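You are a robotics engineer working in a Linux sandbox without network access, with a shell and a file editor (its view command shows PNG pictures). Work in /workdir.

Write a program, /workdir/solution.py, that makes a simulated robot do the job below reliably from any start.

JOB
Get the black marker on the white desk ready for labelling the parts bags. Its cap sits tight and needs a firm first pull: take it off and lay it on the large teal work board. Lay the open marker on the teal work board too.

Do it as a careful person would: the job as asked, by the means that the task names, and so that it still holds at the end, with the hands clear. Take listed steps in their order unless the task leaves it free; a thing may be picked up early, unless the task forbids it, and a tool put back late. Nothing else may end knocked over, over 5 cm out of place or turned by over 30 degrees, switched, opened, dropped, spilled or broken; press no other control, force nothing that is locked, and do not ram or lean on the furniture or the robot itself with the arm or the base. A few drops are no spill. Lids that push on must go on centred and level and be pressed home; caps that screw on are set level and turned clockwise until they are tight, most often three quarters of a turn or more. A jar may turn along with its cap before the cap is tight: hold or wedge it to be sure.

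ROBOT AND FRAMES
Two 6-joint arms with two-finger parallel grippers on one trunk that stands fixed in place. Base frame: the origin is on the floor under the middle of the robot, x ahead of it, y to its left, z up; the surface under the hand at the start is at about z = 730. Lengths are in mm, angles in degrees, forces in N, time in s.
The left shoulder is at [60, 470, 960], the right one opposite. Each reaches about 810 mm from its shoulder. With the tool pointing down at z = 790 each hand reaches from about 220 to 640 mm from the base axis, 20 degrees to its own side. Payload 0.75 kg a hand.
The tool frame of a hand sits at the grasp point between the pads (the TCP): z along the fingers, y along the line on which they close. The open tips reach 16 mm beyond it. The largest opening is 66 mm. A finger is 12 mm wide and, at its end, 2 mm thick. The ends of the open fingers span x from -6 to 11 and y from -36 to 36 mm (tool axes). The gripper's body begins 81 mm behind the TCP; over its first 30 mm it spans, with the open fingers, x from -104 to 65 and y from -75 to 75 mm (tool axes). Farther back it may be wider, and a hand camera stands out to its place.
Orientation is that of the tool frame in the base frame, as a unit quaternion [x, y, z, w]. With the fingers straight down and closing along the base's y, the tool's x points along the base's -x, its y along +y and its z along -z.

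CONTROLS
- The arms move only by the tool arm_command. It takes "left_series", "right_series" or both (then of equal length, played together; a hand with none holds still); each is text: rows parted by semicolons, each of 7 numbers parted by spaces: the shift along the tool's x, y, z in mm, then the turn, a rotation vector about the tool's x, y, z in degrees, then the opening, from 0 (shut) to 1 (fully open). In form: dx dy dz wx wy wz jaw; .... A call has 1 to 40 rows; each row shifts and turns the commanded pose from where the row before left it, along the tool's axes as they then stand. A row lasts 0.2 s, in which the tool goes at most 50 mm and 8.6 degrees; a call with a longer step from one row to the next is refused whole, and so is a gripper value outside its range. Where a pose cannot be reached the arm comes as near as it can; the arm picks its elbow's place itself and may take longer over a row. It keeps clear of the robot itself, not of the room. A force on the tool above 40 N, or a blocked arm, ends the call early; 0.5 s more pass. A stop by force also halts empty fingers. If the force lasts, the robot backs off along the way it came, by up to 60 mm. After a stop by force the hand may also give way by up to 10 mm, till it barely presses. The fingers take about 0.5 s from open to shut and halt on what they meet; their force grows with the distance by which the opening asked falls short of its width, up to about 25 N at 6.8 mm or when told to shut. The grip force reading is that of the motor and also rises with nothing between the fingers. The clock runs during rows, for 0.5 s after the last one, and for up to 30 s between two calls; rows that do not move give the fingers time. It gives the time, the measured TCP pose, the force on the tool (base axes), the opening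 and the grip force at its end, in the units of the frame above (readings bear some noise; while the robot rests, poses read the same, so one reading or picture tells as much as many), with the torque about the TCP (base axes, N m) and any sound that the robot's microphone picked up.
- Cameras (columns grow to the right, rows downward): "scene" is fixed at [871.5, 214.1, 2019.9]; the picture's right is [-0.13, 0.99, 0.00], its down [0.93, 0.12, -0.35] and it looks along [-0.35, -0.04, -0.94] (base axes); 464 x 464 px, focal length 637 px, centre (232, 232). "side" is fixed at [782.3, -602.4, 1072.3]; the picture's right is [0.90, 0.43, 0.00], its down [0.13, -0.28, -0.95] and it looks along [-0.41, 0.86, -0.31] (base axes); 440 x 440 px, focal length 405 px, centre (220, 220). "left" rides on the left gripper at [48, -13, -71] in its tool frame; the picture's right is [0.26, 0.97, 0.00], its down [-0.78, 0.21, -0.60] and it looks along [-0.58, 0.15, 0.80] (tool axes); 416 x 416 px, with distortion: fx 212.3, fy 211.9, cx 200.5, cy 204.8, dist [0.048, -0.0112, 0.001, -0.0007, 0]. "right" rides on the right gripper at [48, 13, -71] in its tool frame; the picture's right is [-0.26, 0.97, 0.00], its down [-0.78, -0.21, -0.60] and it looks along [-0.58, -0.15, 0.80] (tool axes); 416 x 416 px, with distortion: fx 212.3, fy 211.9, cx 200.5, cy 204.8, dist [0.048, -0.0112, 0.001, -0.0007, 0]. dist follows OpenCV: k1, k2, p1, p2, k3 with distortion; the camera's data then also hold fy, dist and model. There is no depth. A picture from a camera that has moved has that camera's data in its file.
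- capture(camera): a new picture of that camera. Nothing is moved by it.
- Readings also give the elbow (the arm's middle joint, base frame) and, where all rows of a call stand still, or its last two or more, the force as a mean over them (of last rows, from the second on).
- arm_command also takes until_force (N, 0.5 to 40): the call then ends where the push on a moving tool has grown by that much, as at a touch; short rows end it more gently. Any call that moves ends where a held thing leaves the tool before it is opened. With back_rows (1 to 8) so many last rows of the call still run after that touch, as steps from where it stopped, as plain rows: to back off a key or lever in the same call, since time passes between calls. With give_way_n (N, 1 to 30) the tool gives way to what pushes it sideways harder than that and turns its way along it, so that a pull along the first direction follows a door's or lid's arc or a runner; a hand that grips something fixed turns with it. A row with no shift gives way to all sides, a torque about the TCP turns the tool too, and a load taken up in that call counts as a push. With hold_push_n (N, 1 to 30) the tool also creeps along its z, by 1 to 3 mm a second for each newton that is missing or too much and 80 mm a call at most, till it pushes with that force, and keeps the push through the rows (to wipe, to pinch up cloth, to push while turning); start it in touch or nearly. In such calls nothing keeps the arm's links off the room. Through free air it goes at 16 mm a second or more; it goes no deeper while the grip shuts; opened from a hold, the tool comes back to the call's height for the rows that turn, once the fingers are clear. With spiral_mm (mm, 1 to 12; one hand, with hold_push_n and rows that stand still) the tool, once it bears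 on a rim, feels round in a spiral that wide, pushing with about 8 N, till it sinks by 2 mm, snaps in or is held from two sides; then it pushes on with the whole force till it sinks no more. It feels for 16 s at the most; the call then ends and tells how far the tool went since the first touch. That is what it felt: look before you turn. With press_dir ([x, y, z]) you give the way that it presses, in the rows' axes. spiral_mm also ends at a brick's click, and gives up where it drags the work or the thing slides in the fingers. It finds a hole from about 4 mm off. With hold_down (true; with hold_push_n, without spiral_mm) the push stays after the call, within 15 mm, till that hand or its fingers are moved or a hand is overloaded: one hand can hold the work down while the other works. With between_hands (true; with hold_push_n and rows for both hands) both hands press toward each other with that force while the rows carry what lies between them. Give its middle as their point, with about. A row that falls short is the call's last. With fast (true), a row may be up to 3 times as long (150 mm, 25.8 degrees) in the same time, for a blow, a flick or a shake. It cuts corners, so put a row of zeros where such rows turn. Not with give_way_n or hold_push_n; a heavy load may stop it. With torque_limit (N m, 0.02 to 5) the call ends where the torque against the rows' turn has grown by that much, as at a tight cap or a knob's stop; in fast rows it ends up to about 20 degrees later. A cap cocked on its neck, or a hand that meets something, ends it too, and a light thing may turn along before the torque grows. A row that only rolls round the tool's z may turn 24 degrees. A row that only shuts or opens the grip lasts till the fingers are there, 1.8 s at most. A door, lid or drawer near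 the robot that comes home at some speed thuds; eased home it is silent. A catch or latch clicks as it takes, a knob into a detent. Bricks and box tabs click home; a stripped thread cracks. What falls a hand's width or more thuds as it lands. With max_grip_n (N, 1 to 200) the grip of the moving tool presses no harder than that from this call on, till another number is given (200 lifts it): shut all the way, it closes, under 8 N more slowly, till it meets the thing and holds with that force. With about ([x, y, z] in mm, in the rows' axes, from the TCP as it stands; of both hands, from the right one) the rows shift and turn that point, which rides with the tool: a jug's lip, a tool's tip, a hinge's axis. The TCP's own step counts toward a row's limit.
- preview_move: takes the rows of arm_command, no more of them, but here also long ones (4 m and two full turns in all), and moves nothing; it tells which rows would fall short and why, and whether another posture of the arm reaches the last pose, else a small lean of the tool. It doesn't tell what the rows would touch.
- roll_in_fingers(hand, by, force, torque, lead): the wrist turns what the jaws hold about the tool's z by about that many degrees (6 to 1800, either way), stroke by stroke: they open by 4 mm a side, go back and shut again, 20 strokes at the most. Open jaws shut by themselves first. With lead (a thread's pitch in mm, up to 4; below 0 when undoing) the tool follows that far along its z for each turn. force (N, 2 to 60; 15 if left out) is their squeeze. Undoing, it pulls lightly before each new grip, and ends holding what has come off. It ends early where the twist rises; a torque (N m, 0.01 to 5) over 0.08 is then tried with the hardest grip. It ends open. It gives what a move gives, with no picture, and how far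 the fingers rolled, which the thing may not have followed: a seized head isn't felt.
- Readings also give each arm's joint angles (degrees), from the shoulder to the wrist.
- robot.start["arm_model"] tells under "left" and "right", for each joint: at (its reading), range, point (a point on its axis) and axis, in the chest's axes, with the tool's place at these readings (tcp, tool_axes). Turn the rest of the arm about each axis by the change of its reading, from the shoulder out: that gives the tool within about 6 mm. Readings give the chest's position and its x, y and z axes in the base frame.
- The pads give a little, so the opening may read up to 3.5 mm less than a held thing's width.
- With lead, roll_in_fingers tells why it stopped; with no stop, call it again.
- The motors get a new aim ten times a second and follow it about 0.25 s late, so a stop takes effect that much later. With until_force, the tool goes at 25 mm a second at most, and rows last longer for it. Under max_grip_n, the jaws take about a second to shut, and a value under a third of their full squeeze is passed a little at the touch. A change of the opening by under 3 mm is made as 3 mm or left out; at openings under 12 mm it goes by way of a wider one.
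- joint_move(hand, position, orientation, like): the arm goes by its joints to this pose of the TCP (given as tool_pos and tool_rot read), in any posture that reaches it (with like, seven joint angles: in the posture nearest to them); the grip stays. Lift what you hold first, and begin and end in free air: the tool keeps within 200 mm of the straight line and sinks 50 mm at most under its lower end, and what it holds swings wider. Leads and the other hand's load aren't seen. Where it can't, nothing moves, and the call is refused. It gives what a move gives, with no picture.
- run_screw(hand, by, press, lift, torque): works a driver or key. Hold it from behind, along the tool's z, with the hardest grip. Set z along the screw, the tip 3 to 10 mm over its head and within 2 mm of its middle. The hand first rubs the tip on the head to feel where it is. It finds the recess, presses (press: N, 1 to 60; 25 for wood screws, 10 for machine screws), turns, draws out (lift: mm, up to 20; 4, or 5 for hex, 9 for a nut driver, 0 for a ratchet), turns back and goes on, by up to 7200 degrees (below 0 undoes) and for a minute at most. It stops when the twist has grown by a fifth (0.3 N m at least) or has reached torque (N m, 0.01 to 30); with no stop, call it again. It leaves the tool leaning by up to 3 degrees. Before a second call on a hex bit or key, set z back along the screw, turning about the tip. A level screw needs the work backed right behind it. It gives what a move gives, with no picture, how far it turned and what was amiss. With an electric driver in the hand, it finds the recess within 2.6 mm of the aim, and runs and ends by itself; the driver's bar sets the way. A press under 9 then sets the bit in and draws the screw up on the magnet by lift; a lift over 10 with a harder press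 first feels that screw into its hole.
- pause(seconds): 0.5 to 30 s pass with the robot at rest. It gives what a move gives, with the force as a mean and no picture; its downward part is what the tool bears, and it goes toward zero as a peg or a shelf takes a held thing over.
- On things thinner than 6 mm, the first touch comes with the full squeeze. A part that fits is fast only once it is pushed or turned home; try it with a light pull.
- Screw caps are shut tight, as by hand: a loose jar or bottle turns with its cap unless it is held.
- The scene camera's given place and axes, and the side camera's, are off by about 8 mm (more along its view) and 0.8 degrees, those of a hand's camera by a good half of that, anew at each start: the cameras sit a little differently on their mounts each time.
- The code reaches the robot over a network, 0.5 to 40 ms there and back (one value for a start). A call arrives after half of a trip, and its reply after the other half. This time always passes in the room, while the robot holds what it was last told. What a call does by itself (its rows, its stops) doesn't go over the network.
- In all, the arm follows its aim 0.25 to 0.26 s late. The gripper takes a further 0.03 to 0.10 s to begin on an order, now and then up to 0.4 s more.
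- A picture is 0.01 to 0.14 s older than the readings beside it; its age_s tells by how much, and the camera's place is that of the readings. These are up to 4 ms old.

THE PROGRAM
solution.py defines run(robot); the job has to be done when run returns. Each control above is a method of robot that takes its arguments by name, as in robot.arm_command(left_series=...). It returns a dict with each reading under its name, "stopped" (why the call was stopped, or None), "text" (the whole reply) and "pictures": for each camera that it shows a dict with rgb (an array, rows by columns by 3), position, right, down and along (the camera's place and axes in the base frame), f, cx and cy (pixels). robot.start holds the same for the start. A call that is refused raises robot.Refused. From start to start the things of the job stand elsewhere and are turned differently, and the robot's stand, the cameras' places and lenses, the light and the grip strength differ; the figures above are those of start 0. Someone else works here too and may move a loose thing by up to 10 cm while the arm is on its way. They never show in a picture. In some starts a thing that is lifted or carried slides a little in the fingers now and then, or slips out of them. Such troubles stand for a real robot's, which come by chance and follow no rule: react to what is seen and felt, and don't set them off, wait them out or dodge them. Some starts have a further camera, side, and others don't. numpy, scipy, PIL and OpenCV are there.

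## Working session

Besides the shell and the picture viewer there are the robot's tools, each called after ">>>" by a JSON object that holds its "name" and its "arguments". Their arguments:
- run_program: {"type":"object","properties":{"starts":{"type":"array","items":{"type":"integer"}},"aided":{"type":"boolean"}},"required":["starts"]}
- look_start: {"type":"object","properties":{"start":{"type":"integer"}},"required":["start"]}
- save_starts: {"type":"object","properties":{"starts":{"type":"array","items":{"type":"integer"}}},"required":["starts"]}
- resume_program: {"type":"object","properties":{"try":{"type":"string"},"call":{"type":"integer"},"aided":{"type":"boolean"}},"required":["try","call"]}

Start 0 reads:
t: 0.0
left_tool_pos: [391.8, 315.0, 951.6]
left_tool_rot: [0.001, 1.0, 0.003, -0.004]
left_contact_force: [-0.6, 0.1, -0.3]
left_ft_torque: [0.06, 0.01, 0.03]
left_width: 66.0
left_grip_force: 0.1
left_joint angles: [25.0, 5.2, 0.0, 104.7, 0.0, 70.8, 24.9]
left_elbow: [137.8, 433.0, 1253.0]
right_tool_pos: [340.6, -94.9, 971.0]
right_tool_rot: [-0.001, 1.0, -0.006, -0.004]
right_contact_force: [-0.3, 0.3, -0.4]
right_ft_torque: [0.02, -0.03, -0.01]
right_width: 66.0
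right_grip_force: 0.1
right_joint angles: [53.2, 23.4, 0.0, 74.3, 0.0, 83.1, 53.1]
right_elbow: [163.9, -330.8, 1211.9]
chest position: [0.2, -0.0, 960.0]
chest axes: [[1.0, 0.0, 0.0], [0.0, 1.0, 0.0], [0.0, 0.0, 1.0]]
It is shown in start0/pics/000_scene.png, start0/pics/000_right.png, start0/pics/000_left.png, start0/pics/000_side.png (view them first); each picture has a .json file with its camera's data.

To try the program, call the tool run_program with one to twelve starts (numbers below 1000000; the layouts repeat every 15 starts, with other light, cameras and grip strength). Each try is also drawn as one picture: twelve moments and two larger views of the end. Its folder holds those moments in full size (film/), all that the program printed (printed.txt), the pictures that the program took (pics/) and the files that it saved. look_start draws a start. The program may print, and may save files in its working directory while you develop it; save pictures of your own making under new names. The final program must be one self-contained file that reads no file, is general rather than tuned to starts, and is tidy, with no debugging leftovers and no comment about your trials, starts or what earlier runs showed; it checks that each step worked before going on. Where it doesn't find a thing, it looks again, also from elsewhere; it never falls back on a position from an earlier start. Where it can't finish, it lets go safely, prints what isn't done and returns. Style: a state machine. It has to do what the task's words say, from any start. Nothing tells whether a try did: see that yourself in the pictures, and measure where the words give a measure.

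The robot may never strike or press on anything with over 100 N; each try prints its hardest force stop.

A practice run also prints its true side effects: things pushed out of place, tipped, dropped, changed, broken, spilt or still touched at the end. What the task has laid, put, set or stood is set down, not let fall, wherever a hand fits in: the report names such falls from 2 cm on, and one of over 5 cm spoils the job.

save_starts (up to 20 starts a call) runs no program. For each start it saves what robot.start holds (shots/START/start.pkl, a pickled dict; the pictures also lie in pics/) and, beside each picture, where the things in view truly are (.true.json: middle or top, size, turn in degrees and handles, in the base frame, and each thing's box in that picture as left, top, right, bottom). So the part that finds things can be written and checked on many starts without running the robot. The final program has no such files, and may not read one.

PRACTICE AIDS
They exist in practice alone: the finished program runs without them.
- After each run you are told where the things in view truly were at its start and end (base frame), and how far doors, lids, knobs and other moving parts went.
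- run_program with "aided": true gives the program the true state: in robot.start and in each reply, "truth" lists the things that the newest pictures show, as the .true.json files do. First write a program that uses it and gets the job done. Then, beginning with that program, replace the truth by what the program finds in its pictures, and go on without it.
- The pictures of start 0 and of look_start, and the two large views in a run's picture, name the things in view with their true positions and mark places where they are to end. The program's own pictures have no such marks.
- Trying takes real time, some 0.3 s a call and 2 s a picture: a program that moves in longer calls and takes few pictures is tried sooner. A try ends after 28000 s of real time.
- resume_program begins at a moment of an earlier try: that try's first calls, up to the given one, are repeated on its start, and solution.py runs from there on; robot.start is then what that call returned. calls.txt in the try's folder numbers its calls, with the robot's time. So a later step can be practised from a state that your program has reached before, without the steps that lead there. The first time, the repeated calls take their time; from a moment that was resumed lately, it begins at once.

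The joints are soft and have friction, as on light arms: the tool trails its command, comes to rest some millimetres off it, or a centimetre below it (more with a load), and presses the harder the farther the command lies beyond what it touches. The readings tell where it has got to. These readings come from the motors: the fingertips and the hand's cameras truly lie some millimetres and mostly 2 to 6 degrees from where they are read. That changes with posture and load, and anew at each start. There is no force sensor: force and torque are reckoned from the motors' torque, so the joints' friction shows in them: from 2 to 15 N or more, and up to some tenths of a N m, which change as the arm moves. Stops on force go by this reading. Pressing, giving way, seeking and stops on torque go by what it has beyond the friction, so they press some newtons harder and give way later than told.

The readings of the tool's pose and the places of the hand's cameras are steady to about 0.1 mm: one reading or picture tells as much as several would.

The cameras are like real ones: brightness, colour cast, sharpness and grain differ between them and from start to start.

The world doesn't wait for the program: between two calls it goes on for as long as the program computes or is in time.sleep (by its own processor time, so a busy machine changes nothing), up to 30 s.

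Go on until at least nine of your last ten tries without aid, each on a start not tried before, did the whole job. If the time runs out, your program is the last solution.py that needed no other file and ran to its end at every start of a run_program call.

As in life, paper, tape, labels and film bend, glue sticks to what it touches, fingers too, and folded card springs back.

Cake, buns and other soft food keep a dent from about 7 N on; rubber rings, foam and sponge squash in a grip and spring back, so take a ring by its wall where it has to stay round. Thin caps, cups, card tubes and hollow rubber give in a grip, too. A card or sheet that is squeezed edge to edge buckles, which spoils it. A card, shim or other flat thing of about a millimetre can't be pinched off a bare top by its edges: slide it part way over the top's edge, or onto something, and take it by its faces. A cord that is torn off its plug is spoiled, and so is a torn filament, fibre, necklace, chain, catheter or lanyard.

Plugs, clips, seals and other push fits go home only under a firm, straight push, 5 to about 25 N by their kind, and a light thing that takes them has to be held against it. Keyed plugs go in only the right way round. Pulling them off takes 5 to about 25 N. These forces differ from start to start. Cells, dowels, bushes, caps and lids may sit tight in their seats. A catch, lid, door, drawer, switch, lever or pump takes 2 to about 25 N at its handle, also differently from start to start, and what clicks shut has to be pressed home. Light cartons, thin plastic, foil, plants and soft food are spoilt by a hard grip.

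```bash
cd /workdir; ls -laR . | head -50; for f in start0/pics/*.json; do echo $f; cat $f; echo; done; nproc; free -g; python3 -V; pip list 2>/dev/null
```

```text
.:
total 16
drwxr-xr-x  4 agent agent 4096 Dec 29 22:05 .
drwxr-xr-x 22 root  root  4096 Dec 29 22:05 ..
drwxr-xr-x  2 agent agent 4096 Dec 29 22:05 pics
drwxr-xr-x  3 agent agent 4096 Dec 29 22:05 start0

./pics:
total 8
drwxr-xr-x 2 agent agent 4096 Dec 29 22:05 .
drwxr-xr-x 4 agent agent 4096 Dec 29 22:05 ..

./start0:
total 12
drwxr-xr-x 3 agent agent 4096 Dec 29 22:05 .
drwxr-xr-x 4 agent agent 4096 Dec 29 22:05 ..
drwxr-xr-x 2 agent agent 4096 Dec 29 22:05 pics

./start0/pics:
total 1116
drwxr-xr-x 2 agent agent   4096 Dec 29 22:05 .
drwxr-xr-x 3 agent agent   4096 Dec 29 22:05 ..
-rw-r--r-- 1 agent agent    273 Jan  1  1970 000_left.json
-rw-r--r-- 1 agent agent 215681 Jan  1  1970 000_left.png
-rw-r--r-- 1 agent agent    272 Jan  1  1970 000_right.json
-rw-r--r-- 1 agent agent 218262 Jan  1  1970 000_right.png
-rw-r--r-- 1 agent agent    194 Jan  1  1970 000_scene.json
-rw-r--r-- 1 agent agent 364425 Jan  1  1970 000_scene.png
-rw-r--r-- 1 agent agent    196 Jan  1  1970 000_side.json
-rw-r--r-- 1 agent agent 311581 Jan  1  1970 000_side.png
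start0/pics/000_left.json
{"position": [345.0, 302.4, 1022.5], "right": [-0.2533, 0.9674, 0.0068], "down": [0.7811, 0.2003, 0.5914], "along": [0.5707, 0.1552, -0.8064], "f": 212.3, "cx": 200.5, "cy": 204.8, "fy": 211.9, "dist": [0.048, -0.0112, 0.001, -0.0007, 0], "model": "radial", "age_s": 0.042}
start0/pics/000_right.json
{"position": [292.9, -81.7, 1042.3], "right": [0.2562, 0.9666, -0.0131], "down": [0.78, -0.1987, 0.5934], "along": [0.571, -0.1622, -0.8047], "f": 212.3, "cx": 200.5, "cy": 204.8, "fy": 211.9, "dist": [0.048, -0.0112, 0.001, -0.0007, 0], "model": "radial", "age_s": 0.046}
start0/pics/000_scene.json
{"position": [871.5, 214.1, 2019.9], "right": [-0.1263, 0.992, 0.0], "down": [0.9298, 0.1184, -0.3485], "along": [-0.3457, -0.044, -0.9373], "f": 637.4, "cx": 232.0, "cy": 232.0, "age_s": 0.038}
start0/pics/000_side.json
{"position": [782.3, -602.4, 1072.3], "right": [0.9037, 0.4282, 0.0], "down": [0.1308, -0.2761, -0.9522], "along": [-0.4077, 0.8605, -0.3055], "f": 405.1, "cx": 220.0, "cy": 220.0, "age_s": 0.047}
2
               total        used        free      shared  buff/cache   available
Mem:               3           0           3           0           0           3
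Swap:              0           0           0
Python 3.13.15
```

View /workdir/start0/pics/000_scene.png

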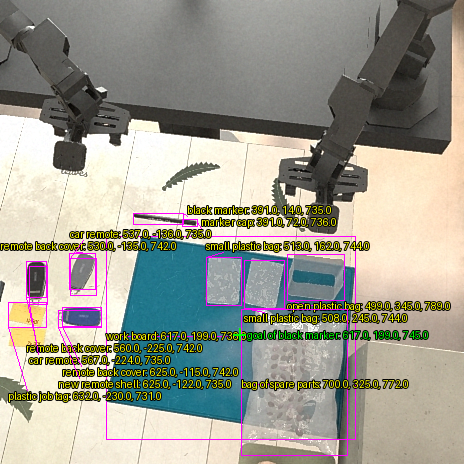

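View /workdir/start0/pics/000_right.png

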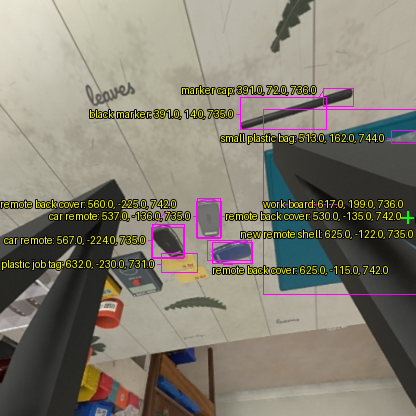

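View /workdir/start0/pics/000_left.png

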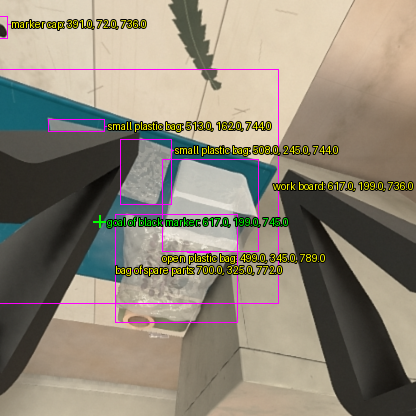

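View /workdir/start0/pics/000_side.png

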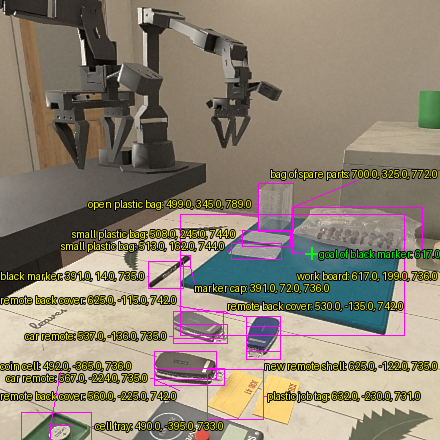

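>>> {"name": "save_starts", "arguments": {"starts": [0,1,2,3,4,5,6,7,8,9,10,11,12,13,14,15,16,17,18,19]}}

```text
shots/0: start.pkl, pics/000_scene.true.json, pics/000_right.true.json, pics/000_left.true.json, pics/000_side.true.json
shots/1: start.pkl, pics/000_scene.true.json, pics/000_right.true.json, pics/000_left.true.json, pics/000_side.true.json
shots/2: start.pkl, pics/000_scene.true.json, pics/000_right.true.json, pics/000_left.true.json, pics/000_side.true.json
shots/3: start.pkl, pics/000_scene.true.json, pics/000_right.true.json, pics/000_left.true.json, pics/000_side.true.json
shots/4: start.pkl, pics/000_scene.true.json, pics/000_right.true.json, pics/000_left.true.json, pics/000_side.true.json
shots/5: start.pkl, pics/000_scene.true.json, pics/000_right.true.json, pics/000_left.true.json, pics/000_side.true.json
shots/6: start.pkl, pics/000_scene.true.json, pics/000_right.true.json, pics/000_left.true.json, pics/000_side.true.json
shots/7: start.pkl, pics/000_scene.true.json, pics/000_right.true.json, pics/000_left.true.json, pics/000_side.true.json
shots/8: start.pkl, pics/000_scene.true.json, pics/000_right.true.json, pics/000_left.true.json, pics/000_side.true.json
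shots/9: start.pkl, pics/000_scene.true.json, pics/000_right.true.json, pics/000_left.true.json, pics/000_side.true.json
shots/10: start.pkl, pics/000_scene.true.json, pics/000_right.true.json, pics/000_left.true.json, pics/000_side.true.json
shots/11: start.pkl, pics/000_scene.true.json, pics/000_right.true.json, pics/000_left.true.json, pics/000_side.true.json
shots/12: start.pkl, pics/000_scene.true.json, pics/000_right.true.json, pics/000_left.true.json, pics/000_side.true.json
shots/13: start.pkl, pics/000_scene.true.json, pics/000_right.true.json, pics/000_left.true.json, pics/000_side.true.json
shots/14: start.pkl, pics/000_scene.true.json, pics/000_right.true.json, pics/000_left.true.json, pics/000_side.true.json
shots/15: start.pkl, pics/000_scene.true.json, pics/000_right.true.json, pics/000_left.true.json, pics/000_side.true.json
shots/16: start.pkl, pics/000_scene.true.json, pics/000_right.true.json, pics/000_left.true.json, pics/000_side.true.json
shots/17: start.pkl, pics/000_scene.true.json, pics/000_right.true.json, pics/000_left.true.json, pics/000_side.true.json
shots/18: start.pkl, pics/000_scene.true.json, pics/000_right.true.json, pics/000_left.true.json, pics/000_side.true.json
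shots/19: start.pkl, pics/000_scene.true.json, pics/000_right.true.json, pics/000_left.true.json, pics/000_side.true.json
```

```bash
cd /workdir; ls -R shots/0 shots/1; cat shots/0/pics/000_scene.true.json; echo; python3 -c "
import pickle
d=pickle.load(open('shots/0/start.pkl','rb'))
for k,v in d.items():
    if k=='pictures':
        for c,p in v.items(): print(c,{a:(b if a!='rgb' else b.shape) for a,b in p.items()})
    else: print(k,repr(v))
"
```

```text
shots/0:
pics
start.pkl

shots/0/pics:
000_left.json
000_left.png
000_left.true.json
000_right.json
000_right.png
000_right.true.json
000_scene.json
000_scene.png
000_scene.true.json
000_side.json
000_side.png
000_side.true.json

shots/1:
pics
start.pkl

shots/1/pics:
000_left.json
000_left.png
000_left.true.json
000_right.json
000_right.png
000_right.true.json
000_scene.json
000_scene.png
000_scene.true.json
000_side.json
000_side.png
000_side.true.json
{"time_s": 0.0, "things": [{"name": "black marker", "centre": [391.0, 14.0, 735.0], "size": [10.0, 10.0, 128.0], "yaw": 0.0, "tilt": 90, "foot_top_z": [728.0, 742.0], "box": [133, 213, 183, 224]}, {"name": "work board", "centre": [617.0, 199.0, 736.0], "size": [460.0, 350.0, 12.0], "yaw": -92.0, "tilt": 0, "foot_top_z": [730.0, 742.0], "box": [106, 236, 355, 439]}, {"name": "open plastic bag", "centre": [499.0, 345.0, 789.0], "corners": [[474.0, 391.0, 843.0], [474.0, 301.0, 843.0], [524.0, 300.0, 743.0], [524.0, 390.0, 843.0]], "top_z": 843.0, "box": [287, 254, 344, 300]}, {"name": "small plastic bag", "centre": [508.0, 245.0, 744.0], "corners": [[458.0, 214.0, 743.0], [557.0, 207.0, 746.0], [563.0, 276.0, 745.0], [463.0, 284.0, 743.0]], "top_z": 747.0, "box": [244, 260, 284, 308]}, {"name": "small plastic bag", "centre": [513.0, 162.0, 744.0], "corners": [[463.0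, 194.0, 743.0], [467.0, 124.0, 743.0], [567.0, 131.0, 746.0], [563.0, 201.0, 745.0]], "top_z": 747.0, "box": [206, 257, 241, 305]}, {"name": "marker cap", "centre": [391.0, 72.0, 736.0], "size": [14.0, 12.0, 30.0], "yaw": 0.0, "tilt": 90, "foot_top_z": [728.0, 745.0], "box": [182, 219, 197, 226]}, {"name": "remote back cover", "centre": [530.0, -135.0, 742.0], "size": [76.0, 40.0, 7.0], "yaw": 170.0, "tilt": 0, "foot_top_z": [739.0, 746.0], "box": [69, 253, 95, 289]}, {"name": "car remote", "centre": [537.0, -136.0, 735.0], "size": [90.0, 40.0, 8.0], "yaw": 170.0, "tilt": 0, "foot_top_z": [730.0, 739.0], "box": [70, 258, 96, 295]}, {"name": "remote back cover", "centre": [560.0, -225.0, 742.0], "size": [76.0, 40.0, 7.0], "yaw": -170.0, "tilt": 0, "foot_top_z": [739.0, 746.0], "box": [26, 261, 46, 297]}, {"name": "car remote", "centre": [567.0, -224.0, 735.0], "size": [90.0, 40.0, 8.0], "yaw": -170.0, "tilt": 0, "foot_top_z": [730.0, 739.0], "box": [29, 266, 47, 304]}, {"name": "bag of spare parts", "centre": [700.0, 325.0, 772.0], "corners": [[568.0, 419.0, 772.0], [567.0, 232.0, 770.0], [833.0, 231.0, 771.0], [834.0, 417.0, 773.0]], "top_z": 807.0, "box": [241, 309, 347, 455]}, {"name": "remote back cover", "centre": [625.0, -115.0, 742.0], "size": [76.0, 40.0, 7.0], "yaw": 94.0, "tilt": 0, "foot_top_z": [739.0, 746.0], "box": [62, 307, 101, 326]}, {"name": "new remote shell", "centre": [625.0, -122.0, 735.0], "size": [90.0, 40.0, 8.0], "yaw": 94.0, "tilt": 0, "foot_top_z": [730.0, 739.0], "box": [58, 310, 101, 327]}, {"name": "coin cell", "centre": [492.0, -365.0, 736.0], "size": [20.0, 20.0, 3.0], "yaw": -90.0, "tilt": 0, "foot_top_z": [734.0, 737.0]}, {"name": "plastic job tag", "centre": [632.0, -230.0, 731.0], "size": [70.0, 40.0, 2.0], "yaw": -94.0, "tilt": 0, "foot_top_z":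 [730.0, 732.0], "box": [8, 302, 46, 327]}, {"name": "cell tray", "centre": [490.0, -395.0, 733.0], "size": [100.0, 55.0, 7.0], "yaw": 90.0, "tilt": 0, "foot_top_z": [730.0, 737.0]}]}
stopped None
text 't: 0.0\nleft_tool_pos: [391.8, 315.0, 951.6]\nleft_tool_rot: [0.001, 1.0, 0.003, -0.004]\nleft_contact_force: [-0.6, 0.1, -0.3]\nleft_ft_torque: [0.06, 0.01, 0.03]\nleft_width: 66.0\nleft_grip_force: 0.1\nleft_joint angles: [25.0, 5.2, 0.0, 104.7, 0.0, 70.8, 24.9]\nleft_elbow: [137.8, 433.0, 1253.0]\nright_tool_pos: [340.6, -94.9, 971.0]\nright_tool_rot: [-0.001, 1.0, -0.006, -0.004]\nright_contact_force: [-0.3, 0.3, -0.4]\nright_ft_torque: [0.02, -0.03, -0.01]\nright_width: 66.0\nright_grip_force: 0.1\nright_joint angles: [53.2, 23.4, 0.0, 74.3, 0.0, 83.1, 53.1]\nright_elbow: [163.9, -330.8, 1211.9]\nchest position: [0.2, -0.0, 960.0]\nchest axes: [[1.0, 0.0, 0.0], [0.0, 1.0, 0.0], [0.0, 0.0, 1.0]]'
t 0.0
left_tool_pos [391.8, 315.0, 951.6]
left_tool_rot [0.001, 1.0, 0.003, -0.004]
left_contact_force [-0.6, 0.1, -0.3]
left_ft_torque [0.06, 0.01, 0.03]
left_width 66.0
left_grip_force 0.1
left_joint angles [25.0, 5.2, 0.0, 104.7, 0.0, 70.8, 24.9]
left_elbow [137.8, 433.0, 1253.0]
right_tool_pos [340.6, -94.9, 971.0]
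right_tool_rot [-0.001, 1.0, -0.006, -0.004]
right_contact_force [-0.3, 0.3, -0.4]
right_ft_torque [0.02, -0.03, -0.01]
right_width 66.0
right_grip_force 0.1
right_joint angles [53.2, 23.4, 0.0, 74.3, 0.0, 83.1, 53.1]
right_elbow [163.9, -330.8, 1211.9]
chest position [0.2, -0.0, 960.0]
chest axes [[1.0, 0.0, 0.0], [0.0, 1.0, 0.0], [0.0, 0.0, 1.0]]
scene {'position': array([ 871.5,  214.1, 2019.9]), 'right': array([-0.1263,  0.992 ,  0.    ]), 'down': array([ 0.9298,  0.1184, -0.3485]), 'along': array([-0.3457, -0.044 , -0.9373]), 'f': 637.4, 'cx': 232.0, 'cy': 232.0, 'age_s': 0.038, 'rgb': (464, 464, 3)}
right {'position': array([ 292.9,  -81.7, 1042.3]), 'right': array([ 0.2562,  0.9666, -0.0131]), 'down': array([ 0.78  , -0.1987,  0.5934]), 'along': array([ 0.571 , -0.1622, -0.8047]), 'f': 212.3, 'cx': 200.5, 'cy': 204.8, 'fy': 211.9, 'dist': array([ 0.048 , -0.0112,  0.001 , -0.0007,  0.    ]), 'model': 'radial', 'age_s': 0.046, 'rgb': (416, 416, 3)}
left {'position': array([ 345. ,  302.4, 1022.5]), 'right': array([-0.2533,  0.9674,  0.0068]), 'down': array([0.7811, 0.2003, 0.5914]), 'along': array([ 0.5707,  0.1552, -0.8064]), 'f': 212.3, 'cx': 200.5, 'cy': 204.8, 'fy': 211.9, 'dist': array([ 0.048 , -0.0112,  0.001 , -0.0007,  0.    ]), 'model': 'radial', 'age_s': 0.042, 'rgb': (416, 416, 3)}
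side {'position': array([ 782.3, -602.4, 1072.3]), 'right': array([0.9037, 0.4282, 0.    ]), 'down': array([ 0.1308, -0.2761, -0.9522]), 'along': array([-0.4077,  0.8605, -0.3055]), 'f': 405.1, 'cx': 220.0, 'cy': 220.0, 'age_s': 0.047, 'rgb': (440, 440, 3)}
arm_model {'left': {'at': [25.04, 5.16, 0.0, 104.73, 0.0, 70.75, 24.92], 'range': [[-175.0, 175.0], [-104.0, 70.0], [0.0, 0.0], [2.0, 178.0], [-175.0, 175.0], [-105.0, 126.0], [-175.0, 175.0]], 'point': [[60.0, 470.0, -48.1], [60.0, 470.0, 0.0], [60.0, 470.0, 0.0], [138.2, 433.5, 293.4], [308.6, 353.9, 225.4], [393.8, 314.1, 191.4], [392.7, 314.6, 86.6]], 'axis': [[0.0, 0.0, -1.0], [0.4232, 0.906, 0.0], [0.0, 0.0, 0.0], [0.4232, 0.906, 0.0], [-0.852, 0.398, 0.3402], [0.4232, 0.906, 0.0001], [0.0101, -0.0048, 0.9999]], 'slides': [False, False, False, False, False, False, False], 'tcp': [391.8, 315.1, -8.4], 'tool_axes': [[-1.0, 0.0012, 0.0093], [0.0013, 1.0, 0.0048], [-0.0093, 0.0048, -0.9999]]}, 'right': {'at': [53.2, 23.45, 0.0, 74.35, -0.01, 83.06, 53.1], 'range': [[-175.0, 175.0], [-104.0, 70.0], [0.0, 0.0], [2.0, 178.0], [-175.0, 175.0], [-105.0, 126.0], [-175.0, 175.0]], 'point': [[60.0, -470.0, -48.0], [60.0, -470.0, 0.0], [60.0, -470.0, 0.0], [164.2, -330.7, 251.5], [282.9, -172.0, 224.4], [342.3, -92.6, 210.8], [341.3, -93.9, 106.1]], 'axis': [[0.0, 0.0, 1.0], [-0.8008, 0.599, 0.0], [0.0, 0.0, 0.0], [-0.8008, 0.599, 0.0], [0.5934, 0.7934, -0.1356], [-0.8008, 0.5989, -0.0002], [-0.0087, -0.012, -0.9999]], 'slides': [False, False, False, False, False, False, False], 'tcp': [340.6, -95.0, 11.1], 'tool_axes': [[-1.0, -0.001, 0.008], [-0.0011, 0.9999, -0.012], [-0.0079, -0.012, -0.9999]]}}
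```

```bash
cd /workdir; cat > summ.py <<'E'
import json,pickle,sys,glob
for s in range(20):
    d=pickle.load(open(f'shots/{s}/start.pkl','rb'))
    th={}
    for f in glob.glob(f'shots/{s}/pics/*.true.json'):
        for t in json.load(open(f))['things']:
            th.setdefault(t['name'],[])
            if t['centre'] not in [u['centre'] for u in th[t['name']]]: th[t['name']].append(t)
    m=th['black marker'][0]; c=th['marker cap'][0]; b=th['work board'][0]
    print(s,list(d['pictures']),'M',m['centre'],m['size'],m['yaw'],'C',c['centre'],c['size'],'B',b['centre'],b['size'],b['yaw'])
    print('    L',d['left_tool_pos'],'R',d['right_tool_pos'],d['chest position'],d['arm_model']['left']['point'][1],d['pictures']['scene']['position'],d['pictures']['scene']['f'],d['pictures']['scene']['rgb'].shape, d['pictures']['left']['rgb'].shape,d['pictures']['left']['f'])
    print('    ',[ (n,[u['centre'] for u in v]) for n,v in th.items() if 'bag' in n], sorted(th))
E
python3 summ.py
python3 - <<'E'
import cv2,numpy as np
for k,rng in enumerate([range(0,9),range(9,18)]):
    ims=[cv2.resize(cv2.imread(f'/workdir/shots/{s}/pics/000_scene.png'),(560,560)) for s in rng]
    cv2.imwrite(f'/tmp/m{k}.png',np.vstack([np.hstack(ims[i:i+3]) for i in (0,3,6)]))
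E
```

```text
0 ['scene', 'right', 'left', 'side'] M [391.0, 14.0, 735.0] [10.0, 10.0, 128.0] 0.0 C [391.0, 72.0, 736.0] [14.0, 12.0, 30.0] B [617.0, 199.0, 736.0] [460.0, 350.0, 12.0] -92.0
    L [391.8, 315.0, 951.6] R [340.6, -94.9, 971.0] [0.2, -0.0, 960.0] [60.0, 470.0, 0.0] [ 871.5  214.1 2019.9] 637.4 (464, 464, 3) (416, 416, 3) 212.3
     [('open plastic bag', [[499.0, 345.0, 789.0]]), ('small plastic bag', [[508.0, 245.0, 744.0], [513.0, 162.0, 744.0]]), ('bag of spare parts', [[700.0, 325.0, 772.0]])] ['bag of spare parts', 'black marker', 'car remote', 'cell tray', 'coin cell', 'marker cap', 'new remote shell', 'open plastic bag', 'plastic job tag', 'remote back cover', 'small plastic bag', 'work board']
1 ['scene', 'right', 'left', 'side'] M [391.0, 14.0, 735.0] [10.0, 10.0, 128.0] 0.0 C [391.0, 72.0, 736.0] [14.0, 12.0, 30.0] B [637.0, 194.0, 736.0] [460.0, 350.0, 12.0] 89.0
    L [379.0, 241.4, 1001.8] R [285.5, -47.8, 894.8] [0.0, -0.0, 960.1] [60.0, 470.0, 0.0] [ 721.5   77.9 1715.7] 416.9 (464, 464, 3) (416, 416, 3) 212.3
     [('open plastic bag', [[500.0, 355.0, 789.0]]), ('small plastic bag', [[508.0, 248.0, 744.0], [513.0, 165.0, 744.0]]), ('bag of spare parts', [[700.0, 328.0, 772.0]])] ['bag of spare parts', 'black marker', 'car remote', 'coin cell', 'marker cap', 'new remote shell', 'open plastic bag', 'plastic job tag', 'remote back cover', 'small plastic bag', 'work board']
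2 ['scene', 'right', 'left', 'side'] M [391.0, 14.0, 735.0] [10.0, 10.0, 128.0] 0.0 C [391.0, 73.0, 736.0] [14.0, 12.0, 30.0] B [613.0, 196.0, 736.0] [460.0, 350.0, 12.0] -90.0
    L [393.7, 300.0, 961.7] R [337.6, -106.0, 982.4] [-0.1, -0.1, 960.1] [60.0, 470.0, 0.0] [ 533.8  172.8 1727.3] 470.7 (464, 464, 3) (416, 416, 3) 212.3
     [('open plastic bag', [[500.0, 356.0, 789.0]]), ('small plastic bag', [[508.0, 248.0, 744.0], [513.0, 165.0, 744.0]]), ('bag of spare parts', [[701.0, 328.0, 771.0]])] ['bag of spare parts', 'black marker', 'car remote', 'marker cap', 'new remote shell', 'open plastic bag', 'plastic job tag', 'remote back cover', 'signal tester', 'signal tester button', 'small plastic bag', 'work board']
3 ['scene', 'right', 'left', 'side'] M [441.0, -36.0, 735.0] [10.0, 10.0, 128.0] 0.0 C [441.0, 22.0, 736.0] [14.0, 12.0, 30.0] B [668.0, 136.0, 736.0] [460.0, 350.0, 12.0] 94.0
    L [369.0, 196.3, 952.0] R [338.4, -103.2, 971.8] [0.1, 0.0, 959.9] [60.0, 470.0, 0.0] [ 681.1  238.9 1743.8] 550.6 (464, 464, 3) (416, 416, 3) 212.3
     [('open plastic bag', [[550.0, 305.0, 789.0]]), ('small plastic bag', [[558.0, 198.0, 744.0], [563.0, 115.0, 744.0]]), ('bag of spare parts', [[752.0, 278.0, 771.0]])] ['bag of spare parts', 'black marker', 'car remote', 'coin cell', 'marker cap', 'new remote shell', 'open plastic bag', 'remote back cover', 'small plastic bag', 'work board']
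4 ['scene', 'right', 'left', 'side'] M [441.0, 14.0, 735.0] [10.0, 10.0, 128.0] 0.0 C [441.0, 72.0, 736.0] [14.0, 12.0, 30.0] B [688.0, 178.0, 736.0] [460.0, 350.0, 12.0] 89.0
    L [439.6, 324.9, 917.8] R [401.4, -114.1, 959.6] [0.0, 0.2, 960.2] [60.0, 470.0, 0.0] [ 696.3   89.7 1729.3] 443.9 (464, 464, 3) (416, 416, 3) 212.3
     [('open plastic bag', [[550.0, 355.0, 789.0]]), ('small plastic bag', [[558.0, 248.0, 744.0], [563.0, 165.0, 744.0]]), ('bag of spare parts', [[750.0, 328.0, 772.0]])] ['bag of spare parts', 'black marker', 'car remote', 'coin cell', 'marker cap', 'new remote shell', 'open plastic bag', 'plastic job tag', 'remote back cover', 'small plastic bag', 'work board']
5 ['scene', 'right', 'left', 'side'] M [391.0, 64.0, 735.0] [10.0, 10.0, 128.0] 0.0 C [391.0, 122.0, 736.0] [14.0, 12.0, 30.0] B [638.0, 228.0, 736.0] [460.0, 350.0, 12.0] 89.0
    L [376.7, 273.3, 938.2] R [352.4, -29.4, 961.9] [-0.1, 0.1, 960.1] [60.0, 470.0, 0.0] [ 895.4  -25.  2004.7] 637.4 (464, 464, 3) (416, 416, 3) 212.3
     [('small plastic bag', [[508.0, 298.0, 744.0], [513.0, 215.0, 744.0]]), ('open plastic bag', [[500.0, 405.0, 789.0]]), ('bag of spare parts', [[700.0, 378.0, 772.0]])] ['bag of spare parts', 'black marker', 'car remote', 'coin cell', 'marker cap', 'new remote shell', 'open plastic bag', 'plastic job tag', 'remote back cover', 'small plastic bag', 'work board']
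6 ['scene', 'right', 'left', 'side'] M [391.0, 14.0, 735.0] [10.0, 10.0, 128.0] 0.0 C [391.0, 72.0, 736.0] [14.0, 12.0, 30.0] B [638.0, 178.0, 736.0] [460.0, 350.0, 12.0] 89.0
    L [407.7, 295.0, 925.2] R [399.8, -120.4, 929.8] [-0.0, 0.1, 960.0] [60.0, 470.0, 0.0] [ 784.5   99.  1687.4] 454.7 (464, 464, 3) (416, 416, 3) 212.3
     [('open plastic bag', [[500.0, 355.0, 789.0]]), ('small plastic bag', [[508.0, 248.0, 744.0], [513.0, 165.0, 744.0]]), ('bag of spare parts', [[700.0, 328.0, 772.0]])] ['bag of spare parts', 'black marker', 'car remote', 'coin cell', 'marker cap', 'new remote shell', 'open plastic bag', 'plastic job tag', 'remote back cover', 'small plastic bag', 'work board']
7 ['scene', 'right', 'left', 'side'] M [441.0, 14.0, 735.0] [10.0, 10.0, 128.0] 0.0 C [441.0, 72.0, 736.0] [14.0, 12.0, 30.0] B [688.0, 178.0, 736.0] [460.0, 350.0, 12.0] 89.0
    L [387.1, 286.1, 1004.8] R [399.8, -119.8, 947.0] [0.2, 0.1, 960.2] [60.0, 470.0, 0.0] [ 853.2  224.4 1675.5] 498.2 (464, 464, 3) (416, 416, 3) 212.3
     [('open plastic bag', [[550.0, 355.0, 789.0]]), ('small plastic bag', [[558.0, 248.0, 744.0], [563.0, 165.0, 744.0]])] ['black marker', 'car remote', 'cell tray', 'coin cell', 'marker cap', 'new remote shell', 'open plastic bag', 'plastic job tag', 'remote back cover', 'small plastic bag', 'work board']
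8 ['scene', 'right', 'left', 'side'] M [391.0, 64.0, 735.0] [10.0, 10.0, 128.0] 0.0 C [391.0, 122.0, 736.0] [14.0, 12.0, 30.0] B [638.0, 228.0, 736.0] [460.0, 350.0, 12.0] 89.0
    L [447.6, 314.5, 946.4] R [283.9, -58.7, 1003.0] [0.1, 0.0, 960.0] [60.0, 470.0, 0.0] [ 660.7  407.6 2064.9] 637.4 (464, 464, 3) (416, 416, 3) 212.3
     [('open plastic bag', [[500.0, 405.0, 789.0]]), ('small plastic bag', [[508.0, 298.0, 744.0], [513.0, 215.0, 744.0]]), ('bag of spare parts', [[700.0, 378.0, 772.0]])] ['bag of spare parts', 'black marker', 'car remote', 'cell tray', 'coin cell', 'marker cap', 'new remote shell', 'open plastic bag', 'remote back cover', 'small plastic bag', 'work board']
9 ['scene', 'right', 'left', 'side'] M [391.0, 14.0, 735.0] [10.0, 10.0, 128.0] 0.0 C [391.0, 72.0, 736.0] [14.0, 12.0, 30.0] B [638.0, 178.0, 736.0] [460.0, 350.0, 12.0] 89.0
    L [383.7, 231.3, 1019.1] R [340.9, -94.5, 970.0] [0.1, -0.1, 960.1] [60.0, 470.0, 0.0] [ 573.3   73.2 1742.9] 433.9 (464, 464, 3) (416, 416, 3) 212.3
     [('open plastic bag', [[500.0, 355.0, 789.0]]), ('small plastic bag', [[508.0, 248.0, 744.0], [513.0, 165.0, 744.0]]), ('bag of spare parts', [[700.0, 328.0, 772.0]])] ['bag of spare parts', 'black marker', 'car remote', 'coin cell', 'marker cap', 'new remote shell', 'open plastic bag', 'plastic job tag', 'remote back cover', 'small plastic bag', 'work board']
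10 ['scene', 'right', 'left', 'side'] M [391.0, 64.0, 735.0] [10.0, 10.0, 128.0] 0.0 C [391.0, 123.0, 736.0] [14.0, 12.0, 30.0] B [638.0, 228.0, 736.0] [460.0, 350.0, 12.0] 89.0
    L [430.4, 369.0, 960.7] R [353.2, -22.3, 980.7] [0.2, -0.0, 960.0] [60.0, 470.0, 0.0] [ 773.9  238.2 1704. ] 476.1 (464, 464, 3) (416, 416, 3) 212.3
     [('open plastic bag', [[500.0, 405.0, 789.0]]), ('small plastic bag', [[508.0, 298.0, 744.0], [513.0, 215.0, 744.0]]), ('bag of spare parts', [[700.0, 378.0, 772.0]])] ['bag of spare parts', 'black marker', 'car remote', 'cell tray', 'coin cell', 'marker cap', 'new remote shell', 'open plastic bag', 'plastic job tag', 'remote back cover', 'small plastic bag', 'work board']
11 ['scene', 'right', 'left', 'side'] M [391.0, 14.0, 735.0] [10.0, 10.0, 128.0] 0.0 C [391.0, 72.0, 736.0] [14.0, 12.0, 30.0] B [638.0, 178.0, 736.0] [460.0, 350.0, 12.0] 89.0
    L [449.5, 354.9, 969.7] R [284.0, -56.0, 952.8] [-0.2, -0.0, 960.0] [60.0, 470.0, 0.0] [ 653.9  299.3 1735.1] 567.5 (464, 464, 3) (416, 416, 3) 212.3
     [('open plastic bag', [[500.0, 355.0, 789.0]]), ('small plastic bag', [[508.0, 248.0, 744.0], [513.0, 165.0, 744.0]]), ('bag of spare parts', [[700.0, 328.0, 772.0]])] ['bag of spare parts', 'black marker', 'car remote', 'coin cell', 'marker cap', 'new remote shell', 'open plastic bag', 'remote back cover', 'small plastic bag', 'work board']
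12 ['scene', 'right', 'left', 'side'] M [391.0, 14.0, 735.0] [10.0, 10.0, 128.0] 0.0 C [391.0, 72.0, 736.0] [14.0, 12.0, 30.0] B [638.0, 178.0, 736.0] [460.0, 350.0, 12.0] 89.0
    L [353.8, 222.8, 967.3] R [349.3, -55.8, 967.0] [-0.1, -0.1, 960.0] [60.0, 470.0, 0.0] [ 661.    51.8 1733.4] 481.3 (464, 464, 3) (416, 416, 3) 212.3
     [('open plastic bag', [[500.0, 355.0, 789.0]]), ('small plastic bag', [[508.0, 248.0, 744.0], [513.0, 165.0, 744.0]]), ('bag of spare parts', [[700.0, 328.0, 772.0]])] ['bag of spare parts', 'black marker', 'car remote', 'coin cell', 'marker cap', 'new remote shell', 'open plastic bag', 'plastic job tag', 'remote back cover', 'small plastic bag', 'work board']
13 ['scene', 'right', 'left', 'side'] M [391.0, 14.0, 735.0] [10.0, 10.0, 128.0] 0.0 C [391.0, 72.0, 736.0] [14.0, 12.0, 30.0] B [638.0, 178.0, 736.0] [460.0, 350.0, 12.0] 89.0
    L [374.7, 251.4, 931.3] R [338.7, -102.9, 995.4] [-0.2, 0.0, 960.2] [60.0, 470.0, 0.0] [ 793.8  162.8 1689.4] 465.2 (464, 464, 3) (416, 416, 3) 212.3
     [('open plastic bag', [[500.0, 355.0, 789.0]]), ('small plastic bag', [[508.0, 248.0, 744.0], [513.0, 165.0, 744.0]]), ('bag of spare parts', [[700.0, 328.0, 772.0]])] ['bag of spare parts', 'black marker', 'car remote', 'cell tray', 'coin cell', 'marker cap', 'new remote shell', 'open plastic bag', 'plastic job tag', 'remote back cover', 'small plastic bag', 'work board']
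14 ['scene', 'right', 'left', 'side'] M [391.0, 14.0, 735.0] [10.0, 10.0, 128.0] 0.0 C [391.0, 72.0, 736.0] [14.0, 12.0, 30.0] B [638.0, 178.0, 736.0] [460.0, 350.0, 12.0] 89.0
    L [355.8, 219.5, 983.7] R [285.6, -44.9, 894.4] [0.0, -0.2, 959.9] [60.0, 470.0, 0.0] [ 746.1   98.3 1716.4] 429.0 (464, 464, 3) (416, 416, 3) 212.3
     [('open plastic bag', [[500.0, 355.0, 789.0]]), ('small plastic bag', [[508.0, 248.0, 744.0], [513.0, 165.0, 744.0]]), ('bag of spare parts', [[700.0, 328.0, 772.0]])] ['bag of spare parts', 'black marker', 'car remote', 'coin cell', 'marker cap', 'new remote shell', 'open plastic bag', 'plastic job tag', 'remote back cover', 'small plastic bag', 'work board']
15 ['scene', 'right', 'left', 'side'] M [391.0, 14.0, 735.0] [10.0, 10.0, 128.0] 0.0 C [391.0, 72.0, 736.0] [14.0, 12.0, 30.0] B [617.0, 199.0, 736.0] [460.0, 350.0, 12.0] -92.0
    L [438.9, 278.1, 974.1] R [286.3, -40.9, 954.9] [-0.2, 0.0, 960.0] [60.0, 470.0, 0.0] [ 791.2  180.5 1690. ] 472.7 (464, 464, 3) (416, 416, 3) 212.3
     [('open plastic bag', [[499.0, 345.0, 789.0]]), ('small plastic bag', [[508.0, 245.0, 744.0], [513.0, 162.0, 744.0]]), ('bag of spare parts', [[700.0, 325.0, 772.0]])] ['bag of spare parts', 'black marker', 'car remote', 'coin cell', 'marker cap', 'new remote shell', 'open plastic bag', 'remote back cover', 'small plastic bag', 'work board']
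16 ['scene', 'right', 'left', 'side'] M [391.0, 14.0, 735.0] [10.0, 10.0, 128.0] 0.0 C [391.0, 72.0, 736.0] [14.0, 12.0, 30.0] B [637.0, 194.0, 736.0] [460.0, 350.0, 12.0] 89.0
    L [367.4, 199.4, 1020.5] R [286.9, -36.9, 940.2] [-0.1, -0.1, 959.9] [60.0, 470.0, 0.0] [ 612.9  182.7 1746.8] 478.8 (464, 464, 3) (416, 416, 3) 212.3
     [('open plastic bag', [[500.0, 355.0, 789.0]]), ('small plastic bag', [[508.0, 248.0, 744.0], [513.0, 165.0, 744.0]]), ('bag of spare parts', [[700.0, 328.0, 772.0]])] ['bag of spare parts', 'black marker', 'car remote', 'coin cell', 'marker cap', 'new remote shell', 'open plastic bag', 'plastic job tag', 'remote back cover', 'small plastic bag', 'work board']
17 ['scene', 'right', 'left', 'side'] M [391.0, 14.0, 735.0] [10.0, 10.0, 128.0] 0.0 C [391.0, 72.0, 736.0] [14.0, 12.0, 30.0] B [613.0, 196.0, 736.0] [460.0, 350.0, 12.0] -90.0
    L [480.6, 329.1, 928.3] R [349.2, -54.8, 959.2] [-0.1, -0.1, 960.1] [60.0, 470.0, 0.0] [ 245.9  396.3 2053.5] 637.4 (464, 464, 3) (416, 416, 3) 212.3
     [('open plastic bag', [[500.0, 355.0, 789.0]]), ('small plastic bag', [[508.0, 248.0, 744.0], [513.0, 165.0, 744.0]]), ('bag of spare parts', [[701.0, 328.0, 771.0]])] ['bag of spare parts', 'black marker', 'car remote', 'coin cell', 'marker cap', 'new remote shell', 'open plastic bag', 'plastic job tag', 'remote back cover', 'small plastic bag', 'work board']
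18 ['scene', 'right', 'left', 'side'] M [441.0, -36.0, 735.0] [10.0, 10.0, 128.0] 0.0 C [441.0, 22.0, 736.0] [14.0, 12.0, 30.0] B [668.0, 136.0, 736.0] [460.0, 350.0, 12.0] 94.0
    L [473.3, 258.7, 941.7] R [401.1, -117.5, 964.4] [-0.1, 0.1, 959.9] [60.0, 470.0, 0.0] [ 688.8  325.7 1722.9] 571.5 (464, 464, 3) (416, 416, 3) 212.3
     [('open plastic bag', [[550.0, 305.0, 789.0]]), ('small plastic bag', [[558.0, 198.0, 744.0], [563.0, 115.0, 744.0]]), ('bag of spare parts', [[752.0, 278.0, 771.0]])] ['bag of spare parts', 'black marker', 'car remote', 'coin cell', 'marker cap', 'new remote shell', 'open plastic bag', 'plastic job tag', 'remote back cover', 'small plastic bag', 'work board']
19 ['scene', 'right', 'left', 'side'] M [441.0, 14.0, 735.0] [10.0, 10.0, 128.0] 0.0 C [441.0, 72.0, 736.0] [14.0, 12.0, 30.0] B [688.0, 178.0, 736.0] [460.0, 350.0, 12.0] 89.0
    L [369.9, 195.4, 1000.5] R [334.0, -116.0, 985.1] [0.0, 0.2, 959.9] [60.0, 470.0, 0.0] [ 807.   163.7 1701.3] 464.2 (464, 464, 3) (416, 416, 3) 212.3
     [('open plastic bag', [[550.0, 355.0, 789.0]]), ('small plastic bag', [[558.0, 248.0, 744.0], [563.0, 165.0, 744.0]])] ['black marker', 'car remote', 'cell tray', 'coin cell', 'marker cap', 'new remote shell', 'open plastic bag', 'plastic job tag', 'remote back cover', 'small plastic bag', 'work board']
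```

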